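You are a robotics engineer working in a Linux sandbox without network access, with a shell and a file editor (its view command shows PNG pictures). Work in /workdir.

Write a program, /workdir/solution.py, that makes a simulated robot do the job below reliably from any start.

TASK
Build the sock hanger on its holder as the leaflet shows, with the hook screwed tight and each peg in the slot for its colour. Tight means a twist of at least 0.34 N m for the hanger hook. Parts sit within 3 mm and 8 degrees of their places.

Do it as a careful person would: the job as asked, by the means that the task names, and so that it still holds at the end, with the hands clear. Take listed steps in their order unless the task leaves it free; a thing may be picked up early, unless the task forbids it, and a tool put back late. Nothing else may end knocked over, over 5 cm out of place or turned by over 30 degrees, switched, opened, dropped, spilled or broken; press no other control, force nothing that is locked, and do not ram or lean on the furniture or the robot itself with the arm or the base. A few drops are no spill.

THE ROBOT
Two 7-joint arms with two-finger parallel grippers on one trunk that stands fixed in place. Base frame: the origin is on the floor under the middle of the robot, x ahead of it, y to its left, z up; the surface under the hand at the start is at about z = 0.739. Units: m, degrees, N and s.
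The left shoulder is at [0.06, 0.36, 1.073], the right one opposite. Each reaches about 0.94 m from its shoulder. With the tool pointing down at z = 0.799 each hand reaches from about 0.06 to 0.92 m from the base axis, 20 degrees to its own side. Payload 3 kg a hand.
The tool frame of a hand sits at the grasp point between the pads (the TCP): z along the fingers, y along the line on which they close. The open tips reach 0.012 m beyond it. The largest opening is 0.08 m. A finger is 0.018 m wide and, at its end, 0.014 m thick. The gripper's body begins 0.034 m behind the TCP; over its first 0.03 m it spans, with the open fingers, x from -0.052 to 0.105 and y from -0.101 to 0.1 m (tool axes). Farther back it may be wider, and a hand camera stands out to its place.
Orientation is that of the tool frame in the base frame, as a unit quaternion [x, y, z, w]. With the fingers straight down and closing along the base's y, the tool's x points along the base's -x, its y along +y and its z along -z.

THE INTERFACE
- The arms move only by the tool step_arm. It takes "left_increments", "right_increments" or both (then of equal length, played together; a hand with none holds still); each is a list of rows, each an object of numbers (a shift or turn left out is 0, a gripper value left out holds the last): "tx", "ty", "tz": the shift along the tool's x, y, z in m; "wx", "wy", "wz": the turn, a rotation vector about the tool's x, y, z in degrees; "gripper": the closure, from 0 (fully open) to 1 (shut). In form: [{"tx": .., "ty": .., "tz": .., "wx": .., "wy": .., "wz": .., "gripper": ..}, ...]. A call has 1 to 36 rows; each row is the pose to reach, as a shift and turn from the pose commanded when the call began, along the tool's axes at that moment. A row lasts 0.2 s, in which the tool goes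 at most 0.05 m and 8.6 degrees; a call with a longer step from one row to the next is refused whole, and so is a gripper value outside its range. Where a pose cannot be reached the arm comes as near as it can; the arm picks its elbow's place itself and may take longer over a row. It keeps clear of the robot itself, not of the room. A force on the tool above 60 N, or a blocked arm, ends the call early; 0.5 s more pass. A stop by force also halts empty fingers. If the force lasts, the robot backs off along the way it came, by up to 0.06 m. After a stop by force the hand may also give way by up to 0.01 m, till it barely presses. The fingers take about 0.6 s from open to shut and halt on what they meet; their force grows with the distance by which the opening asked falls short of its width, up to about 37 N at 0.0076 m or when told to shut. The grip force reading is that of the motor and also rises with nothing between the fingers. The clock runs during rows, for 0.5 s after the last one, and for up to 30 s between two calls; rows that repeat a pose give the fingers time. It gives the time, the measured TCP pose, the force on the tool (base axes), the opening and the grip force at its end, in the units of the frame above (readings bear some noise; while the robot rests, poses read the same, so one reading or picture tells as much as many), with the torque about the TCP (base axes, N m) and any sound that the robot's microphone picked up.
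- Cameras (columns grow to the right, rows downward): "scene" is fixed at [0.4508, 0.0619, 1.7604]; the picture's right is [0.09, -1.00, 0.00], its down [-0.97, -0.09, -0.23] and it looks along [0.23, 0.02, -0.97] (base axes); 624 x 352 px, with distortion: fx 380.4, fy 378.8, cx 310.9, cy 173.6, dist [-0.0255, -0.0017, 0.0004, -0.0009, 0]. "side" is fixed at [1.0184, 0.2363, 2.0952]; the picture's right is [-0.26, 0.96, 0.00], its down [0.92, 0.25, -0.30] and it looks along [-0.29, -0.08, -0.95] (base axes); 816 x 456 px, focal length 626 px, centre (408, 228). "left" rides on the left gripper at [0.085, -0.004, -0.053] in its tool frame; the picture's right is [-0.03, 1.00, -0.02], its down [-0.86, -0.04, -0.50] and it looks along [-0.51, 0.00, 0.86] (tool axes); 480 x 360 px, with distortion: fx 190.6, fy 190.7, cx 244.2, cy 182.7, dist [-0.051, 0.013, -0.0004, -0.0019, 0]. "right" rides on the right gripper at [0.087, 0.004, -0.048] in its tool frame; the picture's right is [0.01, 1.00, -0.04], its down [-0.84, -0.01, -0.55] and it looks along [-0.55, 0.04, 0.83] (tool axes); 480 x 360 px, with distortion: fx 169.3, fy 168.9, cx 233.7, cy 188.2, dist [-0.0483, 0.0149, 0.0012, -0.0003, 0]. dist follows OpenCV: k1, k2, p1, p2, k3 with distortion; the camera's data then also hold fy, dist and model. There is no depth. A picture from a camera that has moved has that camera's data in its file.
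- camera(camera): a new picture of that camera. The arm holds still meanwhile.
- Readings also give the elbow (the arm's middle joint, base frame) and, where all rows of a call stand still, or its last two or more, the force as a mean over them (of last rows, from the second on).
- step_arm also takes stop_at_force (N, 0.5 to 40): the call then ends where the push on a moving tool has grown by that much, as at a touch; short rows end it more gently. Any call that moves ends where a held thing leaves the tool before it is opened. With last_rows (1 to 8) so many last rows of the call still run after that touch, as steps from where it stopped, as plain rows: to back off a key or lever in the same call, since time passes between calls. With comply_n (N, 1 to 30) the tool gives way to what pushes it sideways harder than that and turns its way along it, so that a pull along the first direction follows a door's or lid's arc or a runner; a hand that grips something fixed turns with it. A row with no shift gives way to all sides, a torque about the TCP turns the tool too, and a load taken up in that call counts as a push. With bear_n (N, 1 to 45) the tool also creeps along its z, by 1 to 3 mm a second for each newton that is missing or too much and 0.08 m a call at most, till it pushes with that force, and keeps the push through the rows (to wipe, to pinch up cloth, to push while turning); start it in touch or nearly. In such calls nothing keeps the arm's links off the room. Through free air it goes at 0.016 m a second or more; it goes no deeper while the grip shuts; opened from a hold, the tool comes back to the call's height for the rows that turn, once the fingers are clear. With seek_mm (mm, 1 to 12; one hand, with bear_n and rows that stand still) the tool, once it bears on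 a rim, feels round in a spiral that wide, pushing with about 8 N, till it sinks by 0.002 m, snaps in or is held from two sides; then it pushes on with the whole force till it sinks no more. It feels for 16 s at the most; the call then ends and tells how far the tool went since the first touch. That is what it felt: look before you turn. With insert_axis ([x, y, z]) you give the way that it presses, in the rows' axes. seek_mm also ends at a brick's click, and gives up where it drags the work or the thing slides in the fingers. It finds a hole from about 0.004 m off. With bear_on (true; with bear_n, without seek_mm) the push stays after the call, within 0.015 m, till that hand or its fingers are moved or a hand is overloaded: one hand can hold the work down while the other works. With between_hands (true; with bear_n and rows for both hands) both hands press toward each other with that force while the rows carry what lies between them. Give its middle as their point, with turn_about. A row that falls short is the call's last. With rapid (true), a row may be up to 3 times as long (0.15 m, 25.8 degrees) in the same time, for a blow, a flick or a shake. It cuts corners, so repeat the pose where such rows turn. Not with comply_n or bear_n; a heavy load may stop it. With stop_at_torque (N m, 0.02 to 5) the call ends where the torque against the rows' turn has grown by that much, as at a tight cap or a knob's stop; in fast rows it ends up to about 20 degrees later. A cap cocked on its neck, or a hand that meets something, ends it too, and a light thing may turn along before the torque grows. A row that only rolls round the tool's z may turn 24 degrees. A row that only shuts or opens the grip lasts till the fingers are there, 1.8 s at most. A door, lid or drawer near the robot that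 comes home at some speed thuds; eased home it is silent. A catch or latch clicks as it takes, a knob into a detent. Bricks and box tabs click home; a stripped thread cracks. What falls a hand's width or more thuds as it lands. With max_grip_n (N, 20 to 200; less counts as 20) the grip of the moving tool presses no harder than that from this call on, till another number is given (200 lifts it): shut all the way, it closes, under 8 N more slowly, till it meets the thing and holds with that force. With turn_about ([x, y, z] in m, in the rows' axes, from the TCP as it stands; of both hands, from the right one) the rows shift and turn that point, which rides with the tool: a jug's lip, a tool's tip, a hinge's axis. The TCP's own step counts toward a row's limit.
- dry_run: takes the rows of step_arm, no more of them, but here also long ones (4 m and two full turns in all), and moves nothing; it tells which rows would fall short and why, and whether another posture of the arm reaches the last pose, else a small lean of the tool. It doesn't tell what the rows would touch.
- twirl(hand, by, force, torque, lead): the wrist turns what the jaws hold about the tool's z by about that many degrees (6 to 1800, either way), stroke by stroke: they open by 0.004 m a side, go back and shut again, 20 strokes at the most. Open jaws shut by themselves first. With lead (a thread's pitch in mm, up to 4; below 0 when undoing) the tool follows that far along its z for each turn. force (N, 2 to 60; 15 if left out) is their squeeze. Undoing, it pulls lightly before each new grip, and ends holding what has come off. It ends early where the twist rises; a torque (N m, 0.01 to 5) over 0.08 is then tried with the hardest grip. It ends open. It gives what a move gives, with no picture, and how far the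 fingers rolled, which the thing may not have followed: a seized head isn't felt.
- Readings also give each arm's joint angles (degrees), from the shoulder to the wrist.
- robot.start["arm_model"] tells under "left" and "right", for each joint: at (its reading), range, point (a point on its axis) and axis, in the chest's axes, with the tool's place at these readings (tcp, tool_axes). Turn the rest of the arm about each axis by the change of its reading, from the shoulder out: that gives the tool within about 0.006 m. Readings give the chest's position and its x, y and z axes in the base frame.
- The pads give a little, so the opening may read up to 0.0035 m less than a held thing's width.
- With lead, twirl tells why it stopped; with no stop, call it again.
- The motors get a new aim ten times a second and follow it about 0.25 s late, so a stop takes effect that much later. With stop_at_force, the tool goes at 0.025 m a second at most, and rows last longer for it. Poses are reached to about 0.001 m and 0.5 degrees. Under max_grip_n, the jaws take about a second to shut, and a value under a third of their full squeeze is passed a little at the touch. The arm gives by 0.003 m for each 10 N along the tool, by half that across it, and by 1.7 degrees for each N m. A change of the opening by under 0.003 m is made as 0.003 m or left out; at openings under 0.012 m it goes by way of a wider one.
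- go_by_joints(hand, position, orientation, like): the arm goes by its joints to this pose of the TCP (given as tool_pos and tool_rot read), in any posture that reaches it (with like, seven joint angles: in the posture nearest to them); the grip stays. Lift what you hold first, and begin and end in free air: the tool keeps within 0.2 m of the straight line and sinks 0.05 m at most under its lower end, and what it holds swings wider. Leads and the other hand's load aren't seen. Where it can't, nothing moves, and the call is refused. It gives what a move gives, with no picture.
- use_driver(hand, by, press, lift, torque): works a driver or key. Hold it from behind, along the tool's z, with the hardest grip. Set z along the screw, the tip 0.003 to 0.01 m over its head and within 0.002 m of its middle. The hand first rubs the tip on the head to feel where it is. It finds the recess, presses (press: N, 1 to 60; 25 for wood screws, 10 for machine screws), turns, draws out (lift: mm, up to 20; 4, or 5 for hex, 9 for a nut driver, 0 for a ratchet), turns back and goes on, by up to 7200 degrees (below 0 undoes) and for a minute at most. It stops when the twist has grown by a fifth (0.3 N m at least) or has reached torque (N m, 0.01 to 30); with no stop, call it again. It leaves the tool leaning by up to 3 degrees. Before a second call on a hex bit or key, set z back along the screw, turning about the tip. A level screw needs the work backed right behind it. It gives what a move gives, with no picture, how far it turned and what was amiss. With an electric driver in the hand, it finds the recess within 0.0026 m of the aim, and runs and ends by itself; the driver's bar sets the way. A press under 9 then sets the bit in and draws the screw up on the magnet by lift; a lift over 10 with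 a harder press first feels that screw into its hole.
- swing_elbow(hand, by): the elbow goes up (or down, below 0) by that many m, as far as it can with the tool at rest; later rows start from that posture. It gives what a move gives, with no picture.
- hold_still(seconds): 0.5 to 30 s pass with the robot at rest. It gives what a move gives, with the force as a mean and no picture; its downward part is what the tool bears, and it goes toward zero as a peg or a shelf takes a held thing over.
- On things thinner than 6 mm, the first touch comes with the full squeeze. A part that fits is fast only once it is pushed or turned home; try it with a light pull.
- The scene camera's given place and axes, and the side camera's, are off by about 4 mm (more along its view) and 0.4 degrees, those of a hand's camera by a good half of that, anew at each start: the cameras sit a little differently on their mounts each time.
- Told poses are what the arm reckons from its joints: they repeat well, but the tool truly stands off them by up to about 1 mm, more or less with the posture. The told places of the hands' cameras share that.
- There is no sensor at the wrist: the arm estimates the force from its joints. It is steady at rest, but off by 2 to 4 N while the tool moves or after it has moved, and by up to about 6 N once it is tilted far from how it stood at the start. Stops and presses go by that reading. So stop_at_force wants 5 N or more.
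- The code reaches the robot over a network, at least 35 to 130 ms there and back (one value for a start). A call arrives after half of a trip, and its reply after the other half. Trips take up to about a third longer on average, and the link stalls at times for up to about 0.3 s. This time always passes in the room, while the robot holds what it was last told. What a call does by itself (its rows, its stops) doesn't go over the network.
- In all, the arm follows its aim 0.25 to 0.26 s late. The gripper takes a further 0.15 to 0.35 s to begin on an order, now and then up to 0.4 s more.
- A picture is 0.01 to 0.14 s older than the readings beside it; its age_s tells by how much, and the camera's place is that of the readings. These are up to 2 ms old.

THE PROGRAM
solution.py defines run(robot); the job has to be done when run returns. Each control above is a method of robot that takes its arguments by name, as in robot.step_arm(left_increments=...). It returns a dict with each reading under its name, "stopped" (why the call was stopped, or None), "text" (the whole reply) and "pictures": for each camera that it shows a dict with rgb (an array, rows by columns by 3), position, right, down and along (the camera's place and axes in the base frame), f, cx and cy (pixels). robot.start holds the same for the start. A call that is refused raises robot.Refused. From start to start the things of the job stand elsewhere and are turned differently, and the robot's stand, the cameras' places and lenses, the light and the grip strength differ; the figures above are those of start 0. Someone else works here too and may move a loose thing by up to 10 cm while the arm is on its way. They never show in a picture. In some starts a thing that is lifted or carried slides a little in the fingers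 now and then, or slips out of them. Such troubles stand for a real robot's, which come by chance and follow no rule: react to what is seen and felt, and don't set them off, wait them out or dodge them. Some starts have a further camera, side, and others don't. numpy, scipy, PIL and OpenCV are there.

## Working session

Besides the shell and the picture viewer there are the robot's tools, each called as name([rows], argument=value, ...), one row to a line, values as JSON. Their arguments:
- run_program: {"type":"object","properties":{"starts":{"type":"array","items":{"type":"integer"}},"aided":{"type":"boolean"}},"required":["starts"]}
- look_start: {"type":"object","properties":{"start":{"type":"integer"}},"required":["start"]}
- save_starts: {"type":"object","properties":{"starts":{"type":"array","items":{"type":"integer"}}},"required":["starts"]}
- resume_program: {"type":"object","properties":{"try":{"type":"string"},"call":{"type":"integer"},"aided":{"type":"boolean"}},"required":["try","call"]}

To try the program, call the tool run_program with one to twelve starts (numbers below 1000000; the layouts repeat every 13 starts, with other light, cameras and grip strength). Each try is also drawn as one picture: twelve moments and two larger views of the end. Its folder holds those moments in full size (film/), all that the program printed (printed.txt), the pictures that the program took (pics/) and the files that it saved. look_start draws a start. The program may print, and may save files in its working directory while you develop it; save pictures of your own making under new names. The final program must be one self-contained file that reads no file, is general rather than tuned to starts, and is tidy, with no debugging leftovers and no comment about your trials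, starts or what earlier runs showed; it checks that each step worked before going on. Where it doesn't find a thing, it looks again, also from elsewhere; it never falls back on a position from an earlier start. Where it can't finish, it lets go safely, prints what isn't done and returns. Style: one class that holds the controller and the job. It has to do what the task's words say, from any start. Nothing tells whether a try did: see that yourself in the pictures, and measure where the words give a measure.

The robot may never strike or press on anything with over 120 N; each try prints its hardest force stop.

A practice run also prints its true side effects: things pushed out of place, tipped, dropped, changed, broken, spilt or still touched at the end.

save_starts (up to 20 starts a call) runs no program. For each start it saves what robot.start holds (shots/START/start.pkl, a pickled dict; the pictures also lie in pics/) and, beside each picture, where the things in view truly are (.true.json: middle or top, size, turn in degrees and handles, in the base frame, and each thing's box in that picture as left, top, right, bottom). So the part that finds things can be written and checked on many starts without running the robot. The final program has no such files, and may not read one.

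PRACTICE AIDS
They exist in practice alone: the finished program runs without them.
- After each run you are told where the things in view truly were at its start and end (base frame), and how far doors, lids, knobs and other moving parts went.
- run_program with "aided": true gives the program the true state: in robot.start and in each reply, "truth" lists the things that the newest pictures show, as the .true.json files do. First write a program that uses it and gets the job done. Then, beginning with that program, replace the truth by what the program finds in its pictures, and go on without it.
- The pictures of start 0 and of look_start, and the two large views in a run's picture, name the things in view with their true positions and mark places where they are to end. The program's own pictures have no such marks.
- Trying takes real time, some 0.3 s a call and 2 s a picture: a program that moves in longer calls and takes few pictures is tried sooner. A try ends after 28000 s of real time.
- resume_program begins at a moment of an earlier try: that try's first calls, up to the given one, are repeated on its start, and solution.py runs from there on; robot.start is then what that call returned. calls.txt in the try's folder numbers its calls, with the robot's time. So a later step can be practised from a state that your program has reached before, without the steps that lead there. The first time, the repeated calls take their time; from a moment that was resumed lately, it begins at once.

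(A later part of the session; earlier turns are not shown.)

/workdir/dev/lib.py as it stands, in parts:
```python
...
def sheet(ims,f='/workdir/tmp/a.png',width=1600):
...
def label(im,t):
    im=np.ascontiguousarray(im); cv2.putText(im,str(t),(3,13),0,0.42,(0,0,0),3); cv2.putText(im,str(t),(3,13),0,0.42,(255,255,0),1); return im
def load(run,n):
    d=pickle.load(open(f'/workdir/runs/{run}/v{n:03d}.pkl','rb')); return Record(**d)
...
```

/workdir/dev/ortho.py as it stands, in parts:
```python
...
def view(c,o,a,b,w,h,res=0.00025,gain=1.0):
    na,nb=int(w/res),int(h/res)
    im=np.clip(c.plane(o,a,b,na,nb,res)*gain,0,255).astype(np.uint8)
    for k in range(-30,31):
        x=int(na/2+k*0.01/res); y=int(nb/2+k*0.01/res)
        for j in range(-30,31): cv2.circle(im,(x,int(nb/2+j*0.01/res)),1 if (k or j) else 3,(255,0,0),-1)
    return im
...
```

run_program(starts=[85,87,89,59], aided=true)

```text
start 85: the program ran to its end; ended at 1287 s after 841 calls; force stops 0; side effects: none; picture: runs/037_start85/film.png
truly, at the start (base frame, m): hanger hub middle [0.537, 0.441, 0.758], turned -81.0 degrees; hanger arm middle [0.792, 0.353, 0.744], turned -4.0 degrees; hanger arm middle [0.716, 0.425, 0.744], turned 21.0 degrees; hanger arm middle [0.641, 0.146, 0.744], turned 40.0 degrees; hanger arm middle [0.871, 0.477, 0.744], turned -28.0 degrees; hanger peg middle [0.616, -0.078, 0.779], turned 108.0 degrees; hanger peg middle [0.643, -0.16, 0.779], turned 108.0 degrees; hanger peg middle [0.773, -0.113, 0.779], turned 92.0 degrees; hanger peg middle [0.672, -0.105, 0.779], turned 108.0 degrees; hanger peg middle [0.776, -0.156, 0.779], turned 94.0 degrees; hanger peg middle [0.629, -0.119, 0.779], turned 108.0 degrees; hanger peg middle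 [0.818, -0.11, 0.779], turned -87.0 degrees; hanger peg middle [0.77, -0.07, 0.779], turned 95.0 degrees; hanger peg middle [0.686, -0.146, 0.779], turned 108.0 degrees; hanger peg middle [0.815, -0.067, 0.779], turned -88.0 degrees; hanger peg middle [0.659, -0.064, 0.779], turned 108.0 degrees
truly, at the end (base frame, m): hanger hub middle [0.741, 0.116, 0.809], turned -130.0 degrees; hanger arm middle [0.792, 0.178, 0.81], turned 51.0 degrees; hanger arm middle [0.691, 0.053, 0.81], turned -128.0 degrees; hanger arm middle [0.676, 0.164, 0.81], turned 144.0 degrees; hanger arm middle [0.805, 0.066, 0.81], turned -38.0 degrees; hanger peg middle [0.705, 0.071, 0.792], turned 51.0 degrees; hanger peg middle [0.787, 0.08, 0.792], turned 142.0 degrees; hanger peg middle [0.695, 0.151, 0.792], turned 144.0 degrees; hanger peg middle [0.778, 0.161, 0.792], turned -129.0 degrees; hanger peg middle [0.686, 0.046, 0.792], turned 52.0 degrees; hanger peg middle [0.798, 0.186, 0.792], turned 53.0 degrees; hanger peg middle [0.669, 0.17, 0.792], turned -38.0 degrees; hanger peg middle [0.812, 0.061, 0.792], turned 144.0 degrees; hanger peg middle [0.837, 0.041, 0.792], turned 143.0 degrees; hanger peg middle [0.643, 0.188, 0.792], turned -35.0 degrees; hanger peg middle [0.818, 0.21, 0.792], turned 52.0 degrees

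start 87: the program ran to its end; ended at 418 s after 167 calls; force stops 0; side effects: none; picture: runs/037_start87/film.png
truly, at the start (base frame, m): hanger hub middle [0.9, 0.151, 0.756], turned 5.0 degrees; hanger arm middle [0.772, 0.18, 0.742], turned -43.0 degrees; hanger arm middle [0.605, -0.141, 0.742], turned 42.0 degrees; hanger arm middle [0.859, -0.046, 0.742], turned -89.0 degrees; hanger arm middle [0.752, -0.178, 0.742], turned 65.0 degrees; hanger peg middle [0.563, -0.265, 0.777], turned 94.0 degrees; hanger peg middle [0.613, -0.348, 0.777], turned -85.0 degrees; hanger peg middle [0.803, -0.385, 0.777], turned 80.0 degrees; hanger peg middle [0.608, -0.263, 0.777], turned 93.0 degrees; hanger peg middle [0.81, -0.343, 0.777], turned -102.0 degrees; hanger peg middle [0.566, -0.308, 0.777], turned 94.0 degrees; hanger peg middle [0.862, -0.309, 0.777], turned 80.0 degrees; hanger peg middle [0.854, -0.351, 0.777], turned 80.0 degrees; hanger peg middle [0.61, -0.305, 0.777], turned 94.0 degrees; hanger peg middle [0.847, -0.393, 0.777], turned 80.0 degrees; hanger peg middle [0.569, -0.351, 0.777], turned 94.0 degrees
truly, at the end (base frame, m): hanger hub middle [0.972, 0.18, 0.756], turned 6.0 degrees; hanger arm middle [0.772, 0.18, 0.742], turned -43.0 degrees; hanger arm middle [0.605, -0.141, 0.742], turned 42.0 degrees; hanger arm middle [0.752, -0.557, 0.742], turned 174.0 degrees; hanger arm middle [0.711, 0.053, 0.742], turned 134.0 degrees; hanger peg middle [0.563, -0.265, 0.777], turned 94.0 degrees; hanger peg middle [0.613, -0.348, 0.777], turned -85.0 degrees; hanger peg middle [0.803, -0.385, 0.777], turned 80.0 degrees; hanger peg middle [0.608, -0.263, 0.777], turned 93.0 degrees; hanger peg middle [0.81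, -0.343, 0.777], turned -102.0 degrees; hanger peg middle [0.566, -0.308, 0.777], turned 94.0 degrees; hanger peg middle [0.862, -0.309, 0.777], turned 80.0 degrees; hanger peg middle [0.854, -0.351, 0.777], turned 80.0 degrees; hanger peg middle [0.61, -0.305, 0.777], turned 94.0 degrees; hanger peg middle [0.847, -0.393, 0.777], turned 80.0 degrees; hanger peg middle [0.569, -0.351, 0.777], turned 94.0 degrees
The hanger isn't finished: no teal hub can be brought to its seat. Parts not in place: hub, arm 1, arm 2, arm 3, arm 4, hook, yellow peg of arm 1, yellow peg of arm 2, yellow peg of arm 3, yellow peg of arm 4, blue peg of arm 1, blue peg of arm 2, blue peg of arm 3, blue peg of arm 4, red peg of arm 1, red peg of arm 2, red peg of arm 3, red peg of arm 4.

start 89: the program ran to its end; ended at 2082 s after 1119 calls; force stops 0; side effects: none; picture: runs/037_start89/film.png
truly, at the start (base frame, m): hanger hub middle [0.889, 0.288, 0.766], turned 89.0 degrees; hanger arm middle [0.684, -0.069, 0.751], turned 43.0 degrees; hanger arm middle [0.688, 0.132, 0.751], turned -95.0 degrees; hanger arm middle [0.871, -0.064, 0.751], turned 18.0 degrees; hanger arm middle [0.588, 0.045, 0.751], turned -90.0 degrees; hanger peg middle [0.593, -0.258, 0.787], turned 74.0 degrees; hanger peg middle [0.625, -0.312, 0.787], turned 74.0 degrees; hanger peg middle [0.815, -0.384, 0.787], turned 59.0 degrees; hanger peg middle [0.637, -0.27, 0.787], turned 74.0 degrees; hanger peg middle [0.754, -0.398, 0.787], turned 59.0 degrees; hanger peg middle [0.581, -0.299, 0.787], turned 74.0 degrees; hanger peg middle [0.798, -0.323, 0.787], turned 59.0 degrees; hanger peg middle [0.776, -0.36, 0.787], turned 59.0 degrees; hanger peg middle [0.613, -0.354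, 0.787], turned 74.0 degrees; hanger peg middle [0.793, -0.421, 0.787], turned 59.0 degrees; hanger peg middle [0.569, -0.341, 0.787], turned 74.0 degrees
truly, at the end (base frame, m): hanger hub middle [0.729, -0.073, 0.817], turned 133.0 degrees; hanger arm middle [0.72, 0.314, 0.751], turned 65.0 degrees; hanger arm middle [0.688, 0.132, 0.751], turned -95.0 degrees; hanger arm middle [0.666, -0.464, 0.751], turned 102.0 degrees; hanger arm middle [0.73, -0.535, 0.81], turned -90.0 degrees; hanger peg middle [0.593, -0.258, 0.787], turned 74.0 degrees; hanger peg middle [0.625, -0.312, 0.787], turned 74.0 degrees; hanger peg middle [0.815, -0.384, 0.787], turned 59.0 degrees; hanger peg middle [0.637, -0.27, 0.787], turned 74.0 degrees; hanger peg middle [0.754, -0.398, 0.787], turned 59.0 degrees; hanger peg middle [0.581, -0.299, 0.787], turned 74.0 degrees; hanger peg middle [0.798, -0.323, 0.787], turned 59.0 degrees; hanger peg middle [0.776, -0.36, 0.787], turned 59.0 degrees; hanger peg middle [0.613, -0.354, 0.787], turned 74.0 degrees; hanger peg middle [0.793, -0.421, 0.787], turned 59.0 degrees; hanger peg middle [0.569, -0.341, 0.787], turned 74.0 degrees
The hanger isn't finished: too many moves went wrong. Parts not in place: arm 1, arm 2, arm 3, arm 4, hook, yellow peg of arm 1, yellow peg of arm 2, yellow peg of arm 3, yellow peg of arm 4, blue peg of arm 1, blue peg of arm 2, blue peg of arm 3, blue peg of arm 4, red peg of arm 1, red peg of arm 2, red peg of arm 3, red peg of arm 4.

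start 59: the program ran to its end; ended at 1330 s after 870 calls; force stops 0; side effects: none; picture: runs/037_start59/film.png
truly, at the start (base frame, m): hanger hub middle [0.537, 0.441, 0.758], turned -81.0 degrees; hanger arm middle [0.792, 0.353, 0.744], turned -4.0 degrees; hanger arm middle [0.716, 0.426, 0.744], turned 21.0 degrees; hanger arm middle [0.641, 0.146, 0.744], turned 40.0 degrees; hanger arm middle [0.871, 0.477, 0.744], turned -28.0 degrees; hanger peg middle [0.616, -0.078, 0.779], turned 108.0 degrees; hanger peg middle [0.643, -0.159, 0.779], turned 108.0 degrees; hanger peg middle [0.773, -0.113, 0.779], turned 92.0 degrees; hanger peg middle [0.672, -0.104, 0.779], turned 108.0 degrees; hanger peg middle [0.776, -0.156, 0.779], turned 94.0 degrees; hanger peg middle [0.629, -0.118, 0.779], turned 108.0 degrees; hanger peg middle [0.818, -0.11, 0.779], turned -87.0 degrees; hanger peg middle [0.77, -0.07, 0.779], turned 95.0 degrees; hanger peg middle [0.686, -0.145, 0.779], turned 108.0 degrees; hanger peg middle [0.815, -0.067, 0.779], turned -88.0 degrees; hanger peg middle [0.659, -0.063, 0.779], turned 108.0 degrees
truly, at the end (base frame, m): hanger hub middle [0.741, 0.117, 0.809], turned -130.0 degrees; hanger arm middle [0.795, 0.177, 0.81], turned 48.0 degrees; hanger arm middle [0.691, 0.053, 0.81], turned -128.0 degrees; hanger arm middle [0.678, 0.167, 0.81], turned 142.0 degrees; hanger arm middle [0.802, 0.064, 0.81], turned -41.0 degrees; hanger peg middle [0.705, 0.071, 0.792], turned 51.0 degrees; hanger peg middle [0.78, 0.16, 0.792], turned -132.0 degrees; hanger peg middle [0.696, 0.153, 0.792], turned 143.0 degrees; hanger peg middle [0.785, 0.078, 0.792], turned 138.0 degrees; hanger peg middle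 [0.685, 0.046, 0.792], turned 51.0 degrees; hanger peg middle [0.801, 0.184, 0.792], turned 50.0 degrees; hanger peg middle [0.671, 0.172, 0.792], turned -38.0 degrees; hanger peg middle [0.809, 0.057, 0.792], turned 141.0 degrees; hanger peg middle [0.833, 0.036, 0.792], turned 139.0 degrees; hanger peg middle [0.645, 0.192, 0.791], turned -37.0 degrees; hanger peg middle [0.822, 0.208, 0.792], turned 49.0 degrees
```

```bash
cd /workdir; dev/st runs/037_*
```

```text
_start59 hoL55t94> S@14 huL0 arL2 arL0 arL0 arL0 hoL16t107> hoL0 !con:530 !con:547 S@40 hoL0 peR6 peL4 peL3 peL2 DROP push peL7 peR6 DROP push peR1 peL0 peL5 DROP push peR4 DROP push peR2 peL0
_start85 hoL55t94> S@14 huL0 arL3 arL0 arL0 arL0 hoL16t107> hoL0 !con:532 !con:549 S@40 hoL0 peR5 peL4 peL3 peL2 DROP push peL7 peR6 DROP push peR1 peL0 peR5 !con:1560 DROP push peL5 DROP push peR2 peL0
_start87 arR34> S@14 arR42> S@20 huL7 !con:269 !con:285 S@28 S@33 S@38 S@43 S@48
_start89 arL8> huL4 arR10 arR2 !sit:336 S@27 S@35 S@40 arR18t153> arR85t177> S@47 huR18t118> huR6t90 huL11> huL2 !con:779 !con:794 S@61 huL2 huL11> huL2 huL10> huL2 huL11> huL2 huL11> huL2 huL11> huL2 huL10> huL2 !con:1512 !con:1527 S@101 huL2 huL11> huL2 !con:1690 !con:1705 S@114 huL2 huL11> huL2 !con:1868 !con:1883 S@127 huL3 huL11> huL2 !con:2046 !con:2061 S@140 huL2 huL11> huL2 !con:2224 !con:2239 S@153 huL6t39 huL11> huL2 !con:2402 !con:2417 S@166 huL2 huL11> huL2 huL11> huL2 huL11> huL2 !con:2796 !con:2811 S@189 huL2 feel huL11> huL2 huL10> huL2 feel huL10> huL2 huL11> huL2 !con:3322 !con:3337 S@218 huL14t84 huL11> huL2 !con:3505 !con:3520 S@231 huL2 huL11> huL2
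```

```bash
cd /workdir && cat src/p5_plan.py
```

```text
# ----------------------------------------------------------------- reach and clearance

def posture(hand, tools):
    """Roughly how an arm with its elbow up stands for each of the tool poses."""
    axes, shoulder = tools[..., :3, :3], SHOULDER * (1, SIDES[hand], 1)
    flange = tools[..., :3, 3] - WRIST_BACK * axes[..., 2]
    home = unit((shoulder - flange) * (1, 1, 0))
    offset = unit(np.einsum("...i,...ij->...j", home, axes) * (1, 1, 0))
    wrist = flange + WRIST_OFFSET * np.einsum("...ij,...j->...i", axes, offset)
    stretch = np.linalg.norm(shoulder - wrist, axis=-1)
    corner = np.arccos(np.clip((FOREARM ** 2 + stretch ** 2 - UPPER_ARM ** 2) / (2 * FOREARM * stretch), -1, 1))
    rise = np.arcsin((shoulder - wrist)[..., 2] / stretch)
    slope = np.arctan2(-axes[..., 2, 2], -(home * axes[..., 2]).sum(-1))
    roll = SIDES[hand] * np.degrees(np.arctan2(offset[..., 1], offset[..., 0]))
    return Record(shoulder=shoulder, wrist=wrist, stretch=stretch, roll=wrapped(roll - ROLL_MIDDLE),
                  bend=np.degrees(slope - corner - rise) - 12,
                  sideways=np.degrees(np.arcsin(np.abs(np.cross(home, axes[..., 2])[..., 2]).clip(0, 1))))


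def strain(hand, tools):
    """How awkward tool poses are for an arm; infinite where it can't take them."""
    arm = posture(hand, tools)
    lean = np.degrees(np.arccos(-tools[..., 2, 2].clip(-1, 1)))
    roll_left = ROLL_RANGE - np.abs(arm.roll) - 0.4 * arm.sideways
    cost = lean / 15 + 4 * ramp(arm.stretch, 0.685, 0.717) + ramp(roll_left, 90, 0) + 2 * ramp(arm.bend, 5, -30)
    return np.where((arm.stretch < 0.717) & (roll_left > 8) & (arm.bend > -30), cost, np.inf)


def route(hand, start, end, step=0.04, turn_step=8.0):
    """Tool poses from start to end along a line, turning the way round that the wrist can."""
    lean = angle_between(start[:3, 2], end[:3, 2])
    axis = unit(np.cross(Z, end[:3, 2] @ start[:3, :3]))
    twist = heading((inverse(start @ turn(axis, lean)) @ end)[:3, 0])
    expected = SIDES[hand] * (posture(hand, start).roll - posture(hand, end).roll)
    twist = expected + wrapped(twist - expected)
    way = end[:3, 3] - start[:3, 3]
    count = int(max(np.linalg.norm(way) / step, np.hypot(lean, twist) / turn_step)) + 1
    return [shift(t * way) @ start @ turn(axis, t * lean) @ turn(Z, t * twist)
            for t in np.arange(1, count + 1) / count]


def rows_for(origin, poses):
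    """The rows for step_arm; their rotation vectors run on beyond half a turn."""
    rows, last = [], np.zeros(3)
    for pose in poses:
        step = inverse(origin) @ pose
        vector = rotation_of(step)
        last = min((vector, vector - 360 * unit(vector)), key=lambda v: np.linalg.norm(v - last))
        rows.append(dict(zip(("tx", "ty", "tz", "wx", "wy", "wz"), np.r_[step[:3, 3], last].tolist())))
    return rows


def surface_points(boxes, spacing):
    points = []
    for low, high in boxes:
        steps = [np.linspace(a, b, int((b - a) / spacing) + 2) for a, b in zip(low, high)]
        grid = np.array(list(product(*steps)))
        points.append(grid[((grid == low) | (grid == high)).any(1)])
    return np.vstack(points)


@lru_cache(maxsize=None)
def hand_points():
    """Points on a shut hand in its tool frame, how they move as it opens, and the room to keep under them."""
    fingers = surface_points(finger_boxes(0.01 * MM), 7 * MM)
    body = np.vstack([surface_points(MM * np.array(HAND_FRONT), 10 * MM),
                      surface_points(MM * np.array(HAND_BACK), 25 * MM)])
    points, counts = np.vstack([fingers, body]), (len(fingers), len(body))
    return points, np.sign(points[:, 1]) * np.repeat((0.5, 0), counts), MM * np.repeat((0.5, 5), counts)


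@lru_cache(maxsize=None)
def part_points(kind):
    shape = model(kind)
    return np.vstack([shape.corners, shape.points[::3]])


def cells_of(points):
    return (points[..., :2] - AREA[0]) / MM


def relief(parts, table, scale):
    """Height maps of the table with the parts on it, which are widened by each of the margins."""
    heights = np.full(np.int32(cells_of(AREA[1])), table, np.float32)
    pieces = [piece for part in parts for piece in np.split(
        apply(part.pose, scale * model(part.kind).corners), model(part.kind).piece_ends)]
    for piece in sorted(pieces, key=lambda piece: piece[:, 2].max()):
        hull = cv2.convexHull(np.int32(16 * cells_of(piece)[:, ::-1]))
        cv2.fillConvexPoly(heights, hull, piece[:, 2].max(), shift=4)
    maps = []
    for more in np.diff([0, *MARGIN_COSTS]):
        heights = cv2.dilate(heights, cv2.getStructuringElement(cv2.MORPH_ELLIPSE, (2 * int(more) + 1,) * 2))
        maps.append(heights)
    return np.array(maps)


def depth_in(heights, points):
    """How far points lie under a height map, or under each of several."""
    cells = np.int32(cells_of(points) + 0.5).clip(0, np.array(heights.shape[-2:]) - 1)
    return heights[..., cells[..., 0], cells[..., 1]] - points[..., 2]


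def placed(poses, points):
    return points @ poses[:, :3, :3].transpose(0, 2, 1) + poses[:, None, :3, 3]


def hand_depth(tools, openings, heights, spacing=1):
    """How far the hand reaches under a height map at each tool pose."""
    points, spread, room = (values[::spacing] for values in hand_points())
    points = placed(tools, points) + spread[:, None] * np.reshape(openings, (-1, 1, 1)) * tools[:, None, :3, 1]
    return (depth_in(heights, points) + room).max(-1)


def lift_needed(hand, tools, openings, heights):
    """How far each tool pose has to go up for hand and forearm to clear a height map."""
    arm = posture(hand, tools)
    disc = 0.035 * np.array(list(product(range(-2, 3), range(-2, 3), [-2])))
    forearm = [(arm.wrist + back * unit(arm.shoulder - arm.wrist))[:, None] + disc for back in (0.0, 0.13)]
    return np.maximum(hand_depth(tools, openings, heights), depth_in(heights, np.hstack(forearm)).max(-1))


def pose_costs(hand, tools, openings, maps):
    """The strain of tool poses plus a price for little room; infinite where they can't be taken."""
    costs, openings = np.full(len(tools), np.inf), np.broadcast_to(openings, len(tools))
    level = (np.abs(tools[:, 2, 1]) < 0.38) & (tools[:, 2, 2] < -0.2)
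    costs[level] = np.maximum(strain(hand, tools[level]), strain(hand, shift(0.08 * Z) @ tools[level]))
    possible = np.flatnonzero(np.isfinite(costs))
    for first in range(0, len(possible), 40):
        some = possible[first:first + 40]
        touching = lift_needed(hand, tools[some], openings[some], maps) > 0
        costs[some] += np.where(touching.T, list(MARGIN_COSTS.values()), 0).max(1)
    return costs + 10 * np.abs(tools[:, 2, 1])


def way_free(part, scale, roofs, walls, centre):
    """The shift, away from the centre if it can be, that brings a part out from under other things, or None."""
    points = apply(part.pose, scale * part_points(part.kind)) + DRAG_HEIGHT * Z
    outward = heading(points.mean(0) - centre)
    for length, angle in sorted(product(range(0, 150, 10), range(-120, 121, 15)), key=lambda way: way[0] + abs(way[1]) / 2):
        way = length * MM * turn(Z, outward + angle)[:3, 0]
        if depth_in(roofs, points + way).max() < 0:
            blocked = [np.sum(depth_in(walls, points + share * way) > 0) for share in np.linspace(0, 1, 20)]
            if max(blocked) == blocked[0]:
                return way + 4 * MM * unit(way)
    return None


# -------------------------------------------------------------------------------- grips

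def faces_of(kind):
    """The sides from which a part can be taken, in mm.

    Each has a frame (z outward, y along the closing line), its height in that frame, the part's width,
    the slack of the open fingers, the places along x and the depths for the pads, and the tool's pitches.
    """
    s, wide = SIZE, range(-60, 61, 15)
    if kind == "hub":
        half = (s.hub_top - s.hub_bottom) / 2
        return [(turn(Z, yaw) @ shift((s.hub_top - half) * Z) @ turn(Y, side), s.hub / 2 if side % 180 else half,
                 s.hub, 16, (0,) if side % 180 else (0, -14, 14), (14, 8), wide)
                for yaw, side in product(range(0, 360, 90), repeat=2) if yaw < 180]
    if kind == "arm":
        across = s.arm_top - s.arm_bottom, s.arm_width
        return [(shift((s.arm_top - across[0] / 2) * Z - 20 * X) @ turn(X, 90 * side), across[side % 2] / 2,
                 across[1 - side % 2], (15, 34)[side % 2], (-15, 20, 55) if side else range(-15, 76, 15), (13, 7.5),
                 wide if side else range(-60, 61, 10)) for side in range(4)]
    if kind == "hook":
        ring = shift(s.ring_at * Z)
        return ([(ring @ turn(Y, angle), s.ring, s.wire, 19, (0,), (13,), (-30, 0, 30)) for angle in range(-105, 121, 15)]
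                + [(ring @ turn(Z, yaw) @ turn(Y, 90), s.wire / 2, 2 * s.ring + s.wire, 16, (0,), (13, 10, 8),
                    range(-40, 41, 5)) for yaw in (90, 270)])
    heads = [shift(s.head_height / 2 * Z) @ turn(Z, yaw) for yaw in range(0, 360, 15)]
    return ([(head, s.head_height / 2, s.head - 1, 9, (0,), (9.3,), range(-40, 41, 10)) for head in heads[:12]]
            + [(head @ turn(Y, 90), s.head / 2, s.head - 1, 12, (0,), (16.5,), range(-60, 61, 5)) for head in heads])


def grip_set(poses, widths, openings, prices):
    return Record(poses=np.array(poses), widths=np.array(widths), openings=np.array(openings), prices=np.array(prices))


@lru_cache(maxsize=None)
def firm_grips(kind, scale):
    """The grips in which a part lies flat between the pads: tool poses in its frame, widths, openings and prices."""
    options, points = [], scale * part_points(kind)
    for frame, top, width, slack, places, depths, pitches in faces_of(kind):
        boxes = np.vstack([finger_boxes(MM * (scale * width + 3)), grown(MM * np.array(HAND_FRONT + HAND_BACK), 3 * MM)])
        for x, depth, yaw, pitch in product(places, depths, (0, 180), pitches):
            grip = scaled(frame, scale * MM) @ dipped(pointing_down(MM * (scale * (x * X + top * Z) - depth * Z), yaw, pitch))
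            local = apply(inverse(grip), points)[:, None]
            if not ((local > boxes[:, 0]) & (local < boxes[:, 1])).all(-1).any():
                options.append((grip, scale * MM * width, MM * (scale * width + slack), abs(x) / 20 + (depth < depths[0])))
    return grip_set(*zip(*options))


def rough_grips(part, scale, heights, count=300000):
    """Grips that only get some of a part between the pads, enough to bring it to a free spot; no width is known.

    They are drawn at random and sifted, with ever more points of the hand, for those that clear the part and a height map.
    """
    random, spine = np.random.default_rng(0), apply(part.pose, scale * MM * np.array(SPINE[part.kind]))
    openings = MM * random.uniform(20, 78, count)
    on_pads = MM * random.uniform((-4, -12, 0), (4, 12, 8), (count, 3))
    turns = Rotation.from_euler("ZYX", random.uniform((0, 115, -21), (360, 245, 21), (count, 3)), degrees=True)
    tools = np.tile(np.eye(4), (count, 1, 1))
    tools[:, :3, :3], tools[:, :3, 3] = turns.as_matrix(), random.choice(spine, count) - turns.apply(on_pads)
    skews = tools[:, :3, 1] @ unit(spine[-1] - spine[0])
    levers = np.linalg.norm(tools[:, :3, 3] - part.pose[:3, 3], axis=1)
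    prices = 20 * (openings + levers + skews ** 4) + np.abs(on_pads) @ (100, 200, 200)
    costs = prices + np.min([strain(hand, tools) for hand in HANDS], 0)
    kept = np.argsort(costs)[:np.isfinite(costs).sum()]
    heights = np.maximum(heights, relief([part], 0, scale)[1])
    for spacing in (131, 43, 13, 3):
        kept = kept[:3000 * spacing]
        kept = kept[hand_depth(tools[kept], openings[kept], heights, spacing) < 0]
    return grip_set(inverse(part.pose) @ tools[kept], np.nan * kept, openings[kept], prices[kept])


def dipped(tool):
    """The pose in which the lowest corner of the pads is as high as the given tool point."""
    return shift(MM * (np.abs(tool[2, :3]) @ (9, 20, 12)) * Z) @ tool


def ways_in(kind):
    """The poses, in the frame of its place, in which a part may be let go; a peg may stand proud at first."""
    count = 12 if kind == "hook" else SYMMETRY[kind]
    heights = (0, 9 * MM, 14 * MM, PUSH_FIT_LENGTH) if kind == "peg" else (0,)
    return [shift(height * Z) @ turn(Z, 360 * n / count) for height in heights for n in range(count)]


def free_spots(part, maps, ground, centre, scale):
    """Poses on free spots of the table round the centre in which a part can be put down on its way."""
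    room = cv2.distanceTransform(ground & (maps[0] < centre[2] + MM), cv2.DIST_L2, 3)
    spots = level_grid(centre[2], 0.01).reshape(-1, 3)
    merits = depth_in(room, spots * (1, 1, 0)).clip(0, 100) - 120 * np.linalg.norm(spots - centre, axis=1)
    poses, resting = [], ways_to_rest(part, scale)
    for hand in HANDS * 3:
        in_reach = np.linalg.norm((spots - SHOULDER * (1, SIDES[hand], 1))[:, :2], axis=1) < 0.73
        best = spots[np.where(in_reach, merits, -np.inf).argmax()]
        poses += [shift(best) @ turn(Z, yaw) @ pose for yaw, pose in product(range(0, 360, 30), resting)]
        merits[np.linalg.norm(spots - best, axis=1) < 0.1] = -np.inf
    points = placed(np.array(poses), scale * part_points(part.kind))
    room_to_topple = 10 + 0.35 * (points[..., 2] - centre[2]) / MM
    return np.array(poses)[(depth_in(room, points * (1, 1, 0)) > room_to_topple).all(1)]


def ways_to_rest(part, scale):
    """Poses over the origin in which to put a part down: about as it lies, upright, and on the way to upright."""
    poses = [scaled(pose, scale) for pose in rests(part.kind)]
    nearest = min((twin for pose in poses for twin in twins(part.kind, pose)), key=lambda pose: tilt_between(pose, part.pose))
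    if part.kind == "peg" or nearest[2, 2] > 0.999:
        return [nearest]
    return [nearest] + [pose for pose in poses if pose[2, 2] > 0.7 or part.kind != "hook" and abs(pose[2, 0]) > 0.999]


def ways_down(part, rest, scale):
    """The poses, in the frame of a resting pose, from which a part tips into it when let go."""
    corners, ups, ways = scale * model(part.kind).corners, [rest[2, :3]], []
    if 3 < tilt_between(rest, part.pose) < tilt_between(ways_to_rest(part, scale)[0], part.pose) + 1:
        ups.append(part.pose[2, :3])
    if part.kind == "hook" and rest[2, 2] > 0.999:
        ups += [apply(turn(Z, yaw) @ turn(Y, 30), Z) for yaw in range(0, 360, 90)]
    for up in ups:
        pivot = corners[np.argmin(corners @ up)]
        tilt = turn(unit(np.cross(up, ups[0])), angle_between(up, ups[0]))
        ways.append(shift(pivot + np.min((corners - pivot) @ ups[0]) * ups[0]) @ tilt @ shift(-pivot))
    return ways


def lowest_of(part, scale):
    return apply(part.pose, scale * model(part.kind).corners)[:, 2].min()


def holding_costs(poses, grips, maps):
    """Costs by pose of the part, hand and grip."""
    return np.reshape([[pose_costs(hand, pose @ grips.poses, grips.openings, maps) + grips.prices / 2 for hand in HANDS]
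                       for pose in poses], (len(poses), len(HANDS), len(grips.poses)))


def ending_costs(ends, grips, maps):
    """Holding costs for pairs of a place and a way in, plus a price for letting go short of the place."""
    costs = holding_costs([pose_of(place) @ way for place, way in ends], grips, maps)
    return costs + np.reshape([300 * np.linalg.norm(way[:3, 3]) for _, way in ends], (-1, 1, 1))


def fitting_costs(kind, ends, grips):
    """Pegs are best held from above and across their slot; the hook along its axis, for a long first stroke."""
    if kind != "hook":
        off_axis = np.linalg.norm(grips.poses[:, :2, 3], axis=1) > MM
        return (kind == "peg") * (3 * REGRIP_COST * off_axis + 1.5 * np.abs(grips.poses[:, 0, 1]))
    tools = np.reshape([pose_of(place) @ way for place, way in ends], (-1, 1, 4, 4)) @ grips.poses
    costs = np.stack([np.abs(SIDES[hand] * posture(hand, tools).roll - 90) / 40 for hand in HANDS], 1)
    return np.where((grips.poses[:, 2, 2] < -0.999) & (np.abs(grips.poses[:, 0, 3]) < MM), costs, np.inf)


def new_place(local, on=None, depth=0.0, part=None, wants_push=False, **names):
    """Where a part goes: it sinks in by depth, at the pose local of the part that fills the place it is on."""
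    return Record(local=local, on=on, depth=depth, part=part, wants_push=wants_push, **names)


def pose_of(place):
    if place.on is None:
        return place.local
    return (pose_of(place.on) if place.on.part is None else place.on.part.pose) @ place.local


def stand_in(seat):
    return new_part(seat.kind, pose_of(seat))


def onward_costs(goal_costs, stops, stop_costs):
    """For each stop, what the cheapest chain of moves from there to a goal costs."""
    first = {}
    taking = stop_costs[[first.setdefault(id(place), number) for number, (place, _) in enumerate(stops)]]
    onward = np.full(len(stops), np.inf)
    for _ in range(4):
        ends = np.vstack([goal_costs, stop_costs + onward[:, None, None]])
        onward = (taking + ends.min(0)).min((1, 2)) + REGRIP_COST
    return onward


def cheapest_move(part, grips, ends, costs, rival=Record(cost=np.inf)):
    """The move with the least of the costs by end, hand and grip, unless the rival is as cheap."""
    if costs.min(initial=np.inf) >= rival.cost:
        return rival
    end, hand, grip = np.unravel_index(costs.argmin(), costs.shape)
    return Record(cost=costs.min(), part=part, hand=HANDS[hand], grip=grips.poses[grip], width=grips.widths[grip],
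                  opening=grips.openings[grip], rough=np.isnan(grips.widths[grip]), place=ends[end][0], way=ends[end][1])
```

```bash
cd /workdir && dev/ln 037_start87 250 345 190
```

```text
 =search True cpu10.4
 inspect
=advance None cpu13.7
advance [hub]
 make_room []
 =next_move move[7.0 left hub/teal(900.1 149.5 730.8|y94.6 t0.0) grip(0.0 13.7 29.6|y-90.0 t150.0) end(702.0 -99.2 780.6|y129.3 t0.0) final=hub] 
 travel left (886.5 148.4 820.4|y4.6 t150.0) 0.08
 #90 r 14r [ 550. -660.2 1059.2] F [-2.1, -0.9, 0.1] Tz -0.11 w79.5/0 t229 
 #91 l 20r g80 [841.8 215.6 895.3] F [0.2, -0.3, -1.1] Tz 0.03 w79.9/0 t234 
 #92 l 3r g80 [885.8 148.8 870.6] F [-0.4, 0.3, -0.6] Tz 0.05 w79.9/0 t235 
 #93 l 11r {'saf': 12} [886.6 148.4 820.5] F [1.2, -1.3, -0.9] Tz 0.13 w79.9/0 t238 
 PIC 26 left
 refit hub 0.00 n0 /1 d [0. 0. 0.] [0. 0. 0.] (900.1 149.5 730.8|y94.6 t0.0) TRUE d[71.9 30.5 -0.7] y6.0 t0
 =confirm False 
 look_at [0.9001 0.1495 0.7493] 0.2 -45
 travel left (860.4 189.3 860.0|y135.0 t160.0) 0.08
 #95 l 20r g80 [860.2 188.9 870.4] F [2.9, -0.7, -1.3] Tz -0.05 w79.9/0 t242 
 #96 l 3r {'saf': 12} [860.2 188.9 859.7] F [2.6, -0.3, 1.9] Tz 0.03 w79.9/0 t244 
 PIC 27 left
 look_at [0.9001 0.1495 0.7493] 0.2 45
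 travel left (810.3 107.6 875.6|y-155.0 t170.0) 0.08
 #98 l 9r g80 [810.2 107.7 875.6] F [2.0, -0.9, -0.1] Tz -0.09 w79.9/0 t246 
 PIC 28 left
 refit hub 0.09 n38 /1 d [0. 0. 0.] [0. 0. 0.] (900.1 149.5 730.8|y94.6 t0.0) TRUE d[71.9 30.5 -0.7] y6.0 t0
 =confirm False 
 search hub/teal(900.1 149.5 730.8|y94.6 t0.0)
 look_at [0.9001 0.1495 0.7308] 0.3 -70
 travel left (806.8 203.4 910.6|y150.0 t180.0) 0.08
 #100 l 7r g80 [807.2 203.4 910. ] F [2.4, 0.6, -0.7] Tz 0.01 w79.9/0 t248 
 PIC 29 left
 look_at [0.9001 0.1495 0.7308] 0.3 70
 travel left (781.1 80.8 889.1|y-150.0 t170.0) 0.08
 #102 l 8r g80 [781. 81.6 888.8] F [0.5, -0.5, -0.1] Tz 0.15 w79.9/0 t251 
 PIC 30 left
 look_at [0.9719 0.1798 0.7493] 0.16 -110
 travel left (871.9 454.4 890.8|y110.0 t150.0) 0.08
 #104 l 13r g80 [871.8 453.2 890.4] F [2.5, -1.1, -1.5] Tz -0.42 w79.9/0 t256 
 PIC 31 left
 look_at [0.9719 0.1798 0.7493] 0.16 0
 travel left (897.3 179.8 848.5|y180.0 t150.0) 0.08
 #106 l 9r g80 [898.1 179.3 871.5] F [0.3, 0.4, -1.4] Tz 0.08 w79.9/0 t258 
 #107 l 5r {'saf': 12} [897.5 180.6 848.1] F [0.5, -1.7, 0.5] Tz 0.19 w79.9/0 t261 
 PIC 32 left
 look_at [0.9719 0.1798 0.7493] 0.16 110
 travel right (871.9 -94.9 890.8|y-110.0 t150.0) 0.08
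 #109 l 16r [ 549.8 660.7 1059.2] F [1.3, -0.5, -0.5] Tz -0.07 w79.9/0 t264 
 #110 r 17r g80 [872. -95.8 891.8] F [-0.7, -0.2, 0.6] Tz -0.17 w79.5/0 t268 
 PIC 33 right
 take_note hub/teal(972.8 179.1 730.9|y-173.7 t0.0) view33
 =search True cpu4.9
 =pick None cpu5.2
 inspect
=advance None cpu5.8
advance [hub]
 make_room [hub/teal(972.8 179.1 730.9|y-173.7 t0.0)]
 =next_move None cpu2.6
 search hub/teal(972.8 179.1 730.9|y-173.7 t0.0)
 look_at [0.9728 0.1791 0.7308] 0.3 -70
 travel left (853.8 247.8 889.1|y150.0 t170.0) 0.08
 #112 r 17r [ 548.9 -659.9 1058. ] F [-1.4, 1.4, 0.6] Tz -0.1 w79.5/0 t278 
 #113 l 14r g80 [854.9 249.8 888.8] F [0.6, -1.8, -0.7] Tz -0.17 w79.9/0 t283 
 PIC 34 left
 look_at [0.9728 0.1791 0.7308] 0.3 70
 travel left (831.8 97.7 862.9|y-150.0 t160.0) 0.08
 #115 l 8r g80 [831.7 98.8 870. ] F [0.5, -0.4, -0.4] Tz 0.11 w79.9/0 t285 
 #116 l 2r {'saf': 12} [832.2 98.5 862. ] F [0.6, 0.8, 0.4] Tz 0.08 w79.9/0 t287 
 PIC 35 left
 look_at [0.972 0.179 0.7493] 0.16 -110
 travel left (872.0 453.7 890.8|y110.0 t150.0) 0.08
```

```bash
cd /workdir && dev/ln 037_start89 255 365 190
```

```text
advance [4]
 make_room []
 =next_move move[2.2 right arm/white(588.4 44.6 740.6|y-89.6 t0.0) grip(-34.7 0.0 21.4|y-0.0 t180.0) end(784.5 -133.4 808.2|y-47.0 t0.0) final=arm 4] 
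 travel right (588.1 79.3 821.9|y-89.6 t180.0) 0.08
 #83 r 20r g80 [588. 79.1 885.2] F [-1.0, -0.5, 0.4] Tz -0.04 w79.9/0 t181 
 #84 r 1r g80 [588. 79. 880.6] F [-1.0, -0.3, 1.5] Tz 0.15 w79.9/0 t182 
 #85 r 12r {'saf': 12} [588.3 79.4 822.1] F [-0.8, -1.3, 0.2] Tz 0.18 w79.9/0 t185 
 PIC 22 right
 refit arm 0.90 n147 /14 d [-0.4 0.3 -0. ] [-0. 0. -0.2] (588.0 45.0 740.6|y-89.8 t0.0) TRUE d[ 0. 0. -0.8] y-90.0 t0
 #87 r 1r g36 [588.2 79.3 822. ] F [-0.7, -1.3, 0.2] Tz 0.2 w35.6/0 t186 
 #88 r 2r [587.1 80. 802.1] F [1.3, -1.2, -0.9] Tz 0.24 w35.6/0 t187 
 #89 r 9r {'saf': 9} [587.9 80. 761.3] F [0.6, -0.4, 0.2] Tz 0.14 w35.6/0 t190 
 #90 r 1r g0 [587.9 80. 761.3] F [0.6, -0.5, 0.2] Tz 0.15 w20.3/34 t191 
 #91 r 3r [588. 79.6 786.8] F [0.6, -0.3, -2.1] Tz -0.18 w20.3/35 t192 
 travel right (760.8 -108.0 849.7|y-47.0 t180.0)
 #92 r 14r [ 761.4 -106.9 850.8] F [-2.1, 1.0, 6.3] Tz 0.22 w20.9/36 t195 
 PIC 23 right
 held arm 0.39 n65 /45 d [0. 0. 0.] [-0. -0. 0.] (784.9 -132.1 829.0|y-47.0 t0.7) TRUE d[-66. 71.2 -19.2] y133.0 t140
 refit hub 0.22 n4 /3 d [0. 0. 0.] [ 0. 0. -0.] (729.1 -74.1 791.1|y43.0 t0.0) TRUE d[ 37.9 -87.9 -52.4] y47.0 t107
 #94 r 2r [ 761.6 -107.1 850.3] F [-1.2, 1.1, 5.3] Tz 0.19 w20.9/35 t197 
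 =aim (760.8 -108.0 829.5|y-47.0 t180.0) 
 work_in right (760.8 -108.0 829.5|y-47.0 t180.0)
 #95 r 4r {'saf': 7} [ 761.3 -108.1 834.2] F [-1.1, 1.3, 6.7] Tz 0.22 w20.9/35 t199 
 #96 r 6r {'saf': 7} [ 761.9 -108.4 824. ] F [-1.2, 1.1, 5.7] Tz 0.22 w20.9/36 t201 
 bear_down right (760.8 -108.0 829.5|y-47.0 t180.0) 0
 #97 r 1r [ 761.9 -108.2 823.8] F [-1.4, 1.0, 5.4] Tz 0.24 w20.9/35 t201 
 =bear_down False 
 =press True 
 =work_in True 
 =insert True 
 =deliver True 
 #98 r 1r g36 [ 761.7 -108. 824. ] F [0.2, 0.3, 0.2] Tz 0.04 w35.8/0 t203 
 #99 r 4r [ 762.1 -109.1 866.6] F [0.7, 0.4, -1.7] Tz -0.11 w35.8/0 t204 
 PIC 24 right
 height_in_place arm/white(785.6 -133.6 802.4|y-46.9 t0.0) arm 4 view24
 refit hub 0.26 n29 /3 d [0. 0. 0.] [ 0. 0. -0.] (729.1 -74.1 791.1|y43.0 t0.0) TRUE d[ 41.9 -83.9 -53.4] y47.0 t118
 refit arm 0.28 n47 /1 d [0. 0. 0.] [0. 0. 0.] (785.6 -133.6 802.4|y-46.9 t0.0) TRUE d[ 66.4 42.6 -58.6] y26.0 t177
 look_at [ 0.7845 -0.1334 0.8082] 0.16 0
 travel right (789.5 -133.4 896.7|y180.0 t180.0) 0.08
 #101 r 19r g80 [ 789.5 -133.7 895.2] F [-0.5, 0.4, 0.1] Tz 0.1 w79.9/0 t209 
 PIC 25 right
 height_in_place arm/white(785.6 -133.6 802.4|y-46.9 t0.0) arm 4 view25
 refit hub 0.31 n44 /3 d [0. 0. 0.] [ 0. 0. -0.] (729.1 -74.1 791.1|y43.0 t0.0) TRUE d[ 41.9 -83.9 -53.4] y47.0 t118
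 refit arm 0.25 n61 /1 d [0. 0. 0.] [0. 0. 0.] (785.6 -133.6 802.4|y-46.9 t0.0) TRUE d[ 66.4 42.6 -58.6] y26.0 t177
 look_at [ 0.7845 -0.1334 0.8082] 0.16 60
 travel right (787.0 -129.1 896.7|y-120.0 t180.0) 0.08
 #103 r 8r g80 [ 787.5 -129.1 896.2] F [0.2, -0.8, -0.5] Tz 0.13 w79.9/0 t211 
 PIC 26 right
 height_in_place arm/white(785.6 -133.6 802.4|y-46.9 t0.0) arm 4 view26
 refit hub 0.35 n50 /3 d [0. 0. 0.] [ 0. 0. -0.] (729.1 -74.1 791.1|y43.0 t0.0) TRUE d[ 41.9 -83.9 -53.4] y47.0 t118
 refit arm 0.20 n47 /1 d [0. 0. 0.] [0. 0. 0.] (785.6 -133.6 802.4|y-46.9 t0.0) TRUE d[ 66.4 42.6 -58.6] y26.0 t177
 look_at [ 0.7845 -0.1334 0.8082] 0.16 -60
 travel right (787.0 -137.7 896.7|y120.0 t180.0) 0.08
 #105 r 16r g80 [ 787.2 -137.6 895.8] F [1.7, -1.0, -0.3] Tz 0.0 w79.9/0 t216 
 PIC 27 right
 height_in_place arm/white(785.6 -133.6 802.4|y-46.9 t0.0) arm 4 view27
 refit hub 0.23 n17 /3 d [0. 0. 0.] [ 0. 0. -0.] (729.1 -74.1 791.1|y43.0 t0.0) TRUE d[ 41.9 -83.9 -53.4] y47.0 t118
 refit arm 0.28 n52 /1 d [0. 0. 0.] [0. 0. 0.] (785.6 -133.6 802.4|y-46.9 t0.0) TRUE d[ 66.4 42.6 -58.6] y26.0 t177
 =sits False 
 search arm/white(785.6 -133.6 802.4|y-46.9 t0.0)
 look_at [ 0.7856 -0.1336 0.7406] 0.3 -70
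 travel right (763.4 -72.5 950.4|y110.0 t180.0) 0.08
 #107 r 3r g80 [762.8 -72.3 949.6] F [-1.8, 1.1, 0.3] Tz -0.04 w79.9/0 t217 
 PIC 28 right
 look_at [ 0.7856 -0.1336 0.7406] 0.3 70
 travel right (763.4 -194.6 950.4|y-110.0 t180.0) 0.08
 #109 r 18r g80 [ 763.1 -194.5 950. ] F [0.8, 1.3, 0.0] Tz 0.01 w79.9/0 t222 
 PIC 29 right
 look_at [ 0.8516 -0.0925 0.7564] 0.16 -110
 travel right (810.7 -116.1 850.0|y30.0 t170.0) 0.08
 #111 r 18r g80 [ 811.2 -115.6 880.8] F [-0.4, -0.2, 0.3] Tz -0.03 w79.9/0 t228 
 #112 r 7r {'saf': 12} [ 810.8 -116.3 849.9] F [-0.8, -0.5, 3.1] Tz 0.17 w79.9/0 t230 
 PIC 30 right
 look_at [ 0.8516 -0.0925 0.7564] 0.16 0
 travel right (815.5 -92.5 875.2|y180.0 t170.0) 0.08
 #114 r 20r g80 [ 814.5 -100.9 878.4] F [0.3, 1.0, -0.5] Tz -0.03 w79.9/0 t235 
 #115 r 9r g80 [814.9 -91.9 880.3] F [1.7, -1.4, 0.2] Tz -0.18 w79.9/0 t238 
 #116 r 2r {'saf': 12} [815.5 -92.6 874.8] F [-0.6, -0.4, -0.4] Tz 0.05 w79.9/0 t238 
 PIC 31 right
 look_at [ 0.8516 -0.0925 0.7564] 0.16 110
```

```bash
cd /workdir && grep -n "make_room \[[a-z]\|=next_move\|take_note" runs/037_start89/log.txt | cut -c1-200 | head -24; cd dev; rm -f ../tmp/a.png; cat sv.py | head -20; python - <<'EOF'
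exec(open('/workdir/dev/lib.py').read())
sheet([label(load('037_start89',n).view.rgb[::-1,::-1].copy(),n) for n in (20,21,22,23,24,29)],width=1500)
EOF
```

```text
92:  =next_move move[8.3 left arm/white(684.1 -69.8 740.6|y43.5 t0.0) grip(-19.8 0.0 28.2|y-0.0 t170.0) end(730.0 310.0 740.6|y60.0 t0.0) final=station] cpu2.4
136:  =next_move move[3.5 left hub/teal(889.0 287.5 740.6|y88.3 t0.0) grip(0.0 13.9 29.1|y90.0 t165.0) end(729.0 -73.2 791.1|y42.3 t0.0) final=hub] 
200:  =next_move move[10.3 right arm/white(870.3 -64.9 740.6|y18.5 t0.0) grip(-34.7 0.0 28.2|y-0.0 t170.0) end(789.8 -18.0 808.2|y42.8 t0.0) final=arm 1] cpu2.7
258:  =next_move move[2.2 right arm/white(588.4 44.6 740.6|y-89.6 t0.0) grip(-34.7 0.0 21.4|y-0.0 t180.0) end(784.5 -133.4 808.2|y-47.0 t0.0) final=arm 4] 
373:      take_note arm/white(851.7 -90.9 767.4|y26.0 t176.8) view32
440:      take_note hub/teal(755.3 -175.2 777.1|y-132.7 t117.6) view40
479:      take_note arm/white(676.4 -18.9 800.1|y135.8 t152.7) view45
486:  =next_move move[18.0 right arm/white(676.4 -18.9 800.1|y135.8 t152.7) grip(-34.7 -0.0 11.4|y180.0 t30.0) end(730.0 -524.1 810.5|y-90.0 t90.0) final=station] cpu6.8
531:  =next_move move[85.4 right arm/white(851.7 -90.9 767.4|y26.0 t176.8) grip(-21.9 -1.0 11.5|y-12.1 t15.1) end(659.6 -468.7 766.8|y90.0 t176.8) final=station] cpu4.8
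607:      take_note arm/white(666.0 -464.7 763.3|y102.5 t179.2) view52
615:  =next_move move[17.5 right hub/teal(755.3 -175.2 777.1|y-132.7 t117.6) grip(-13.9 0.0 5.6|y0.0 t60.0) end(610.6 -53.7 766.2|y-60.0 t90.0) final=station] cpu2.7
658:  =next_move move[6.0 right hub/teal(610.6 -53.7 766.2|y-60.0 t90.0) grip(-26.5 0.0 20.3|y-0.0 t120.0) end(729.4 -73.8 791.1|y-47.7 t0.0) final=hub] 
723:    make_room [arm/white(666.0 -464.7 763.3|y102.5 t179.2)]
725:  =next_move move[10.7 left hub/teal(730.0 -73.4 791.1|y42.3 t0.0) grip(0.0 13.9 27.2|y90.0 t180.0) end(780.0 270.0 740.6|y60.0 t0.0) final=station] cpu4.9
769:  =next_move move[2.2 left hub/teal(780.0 270.0 740.6|y60.0 t0.0) grip(0.0 13.9 27.2|y90.0 t180.0) end(729.1 -73.2 791.1|y42.3 t0.0) final=hub] 
830:        take_note hub/teal(776.7 262.0 740.6|y60.1 t0.0) view66
839:  =next_move move[2.2 left hub/teal(776.7 262.0 740.6|y60.1 t0.0) grip(0.0 13.9 27.2|y90.0 t180.0) end(729.1 -73.2 791.1|y42.3 t0.0) final=hub] 
902:    make_room [arm/white(666.0 -464.7 763.3|y102.5 t179.2)]
904:  =next_move move[10.7 left hub/teal(730.3 -73.6 791.1|y42.6 t0.0) grip(0.0 13.9 27.2|y90.0 t180.0) end(780.0 270.0 740.6|y60.0 t0.0) final=station] cpu4.8
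947:  =next_move move[2.2 left hub/teal(780.0 270.0 740.6|y60.0 t0.0) grip(0.0 13.9 27.2|y90.0 t180.0) end(728.9 -73.3 791.1|y42.3 t0.0) final=hub] 
1025:    make_room [arm/white(666.0 -464.7 763.3|y102.5 t179.2)]
1027:  =next_move move[10.5 left hub/teal(729.0 -73.8 791.1|y42.1 t0.0) grip(0.0 13.9 27.2|y90.0 t180.0) end(780.0 270.0 740.6|y60.0 t0.0) final=station] cpu4.7
1070:  =next_move move[2.2 left hub/teal(780.0 270.0 740.6|y60.0 t0.0) grip(0.0 13.9 27.2|y90.0 t180.0) end(728.9 -73.3 791.1|y42.3 t0.0) final=hub] 
1133:    make_room [arm/white(666.0 -464.7 763.3|y102.5 t179.2)]
"""sv.py RUN zoom n n n ... : saved views with the believed parts drawn (suffix r: raw)"""
from lib import *
ims=[]
for a in sys.argv[3:]:
    d=load(sys.argv[1],int(a.rstrip('r')))
    ims.append(label(overlay(d.view,[] if a.endswith('r') else d.parts,d.scale,float(sys.argv[2]),crop=False),a))
sheet(ims)
```

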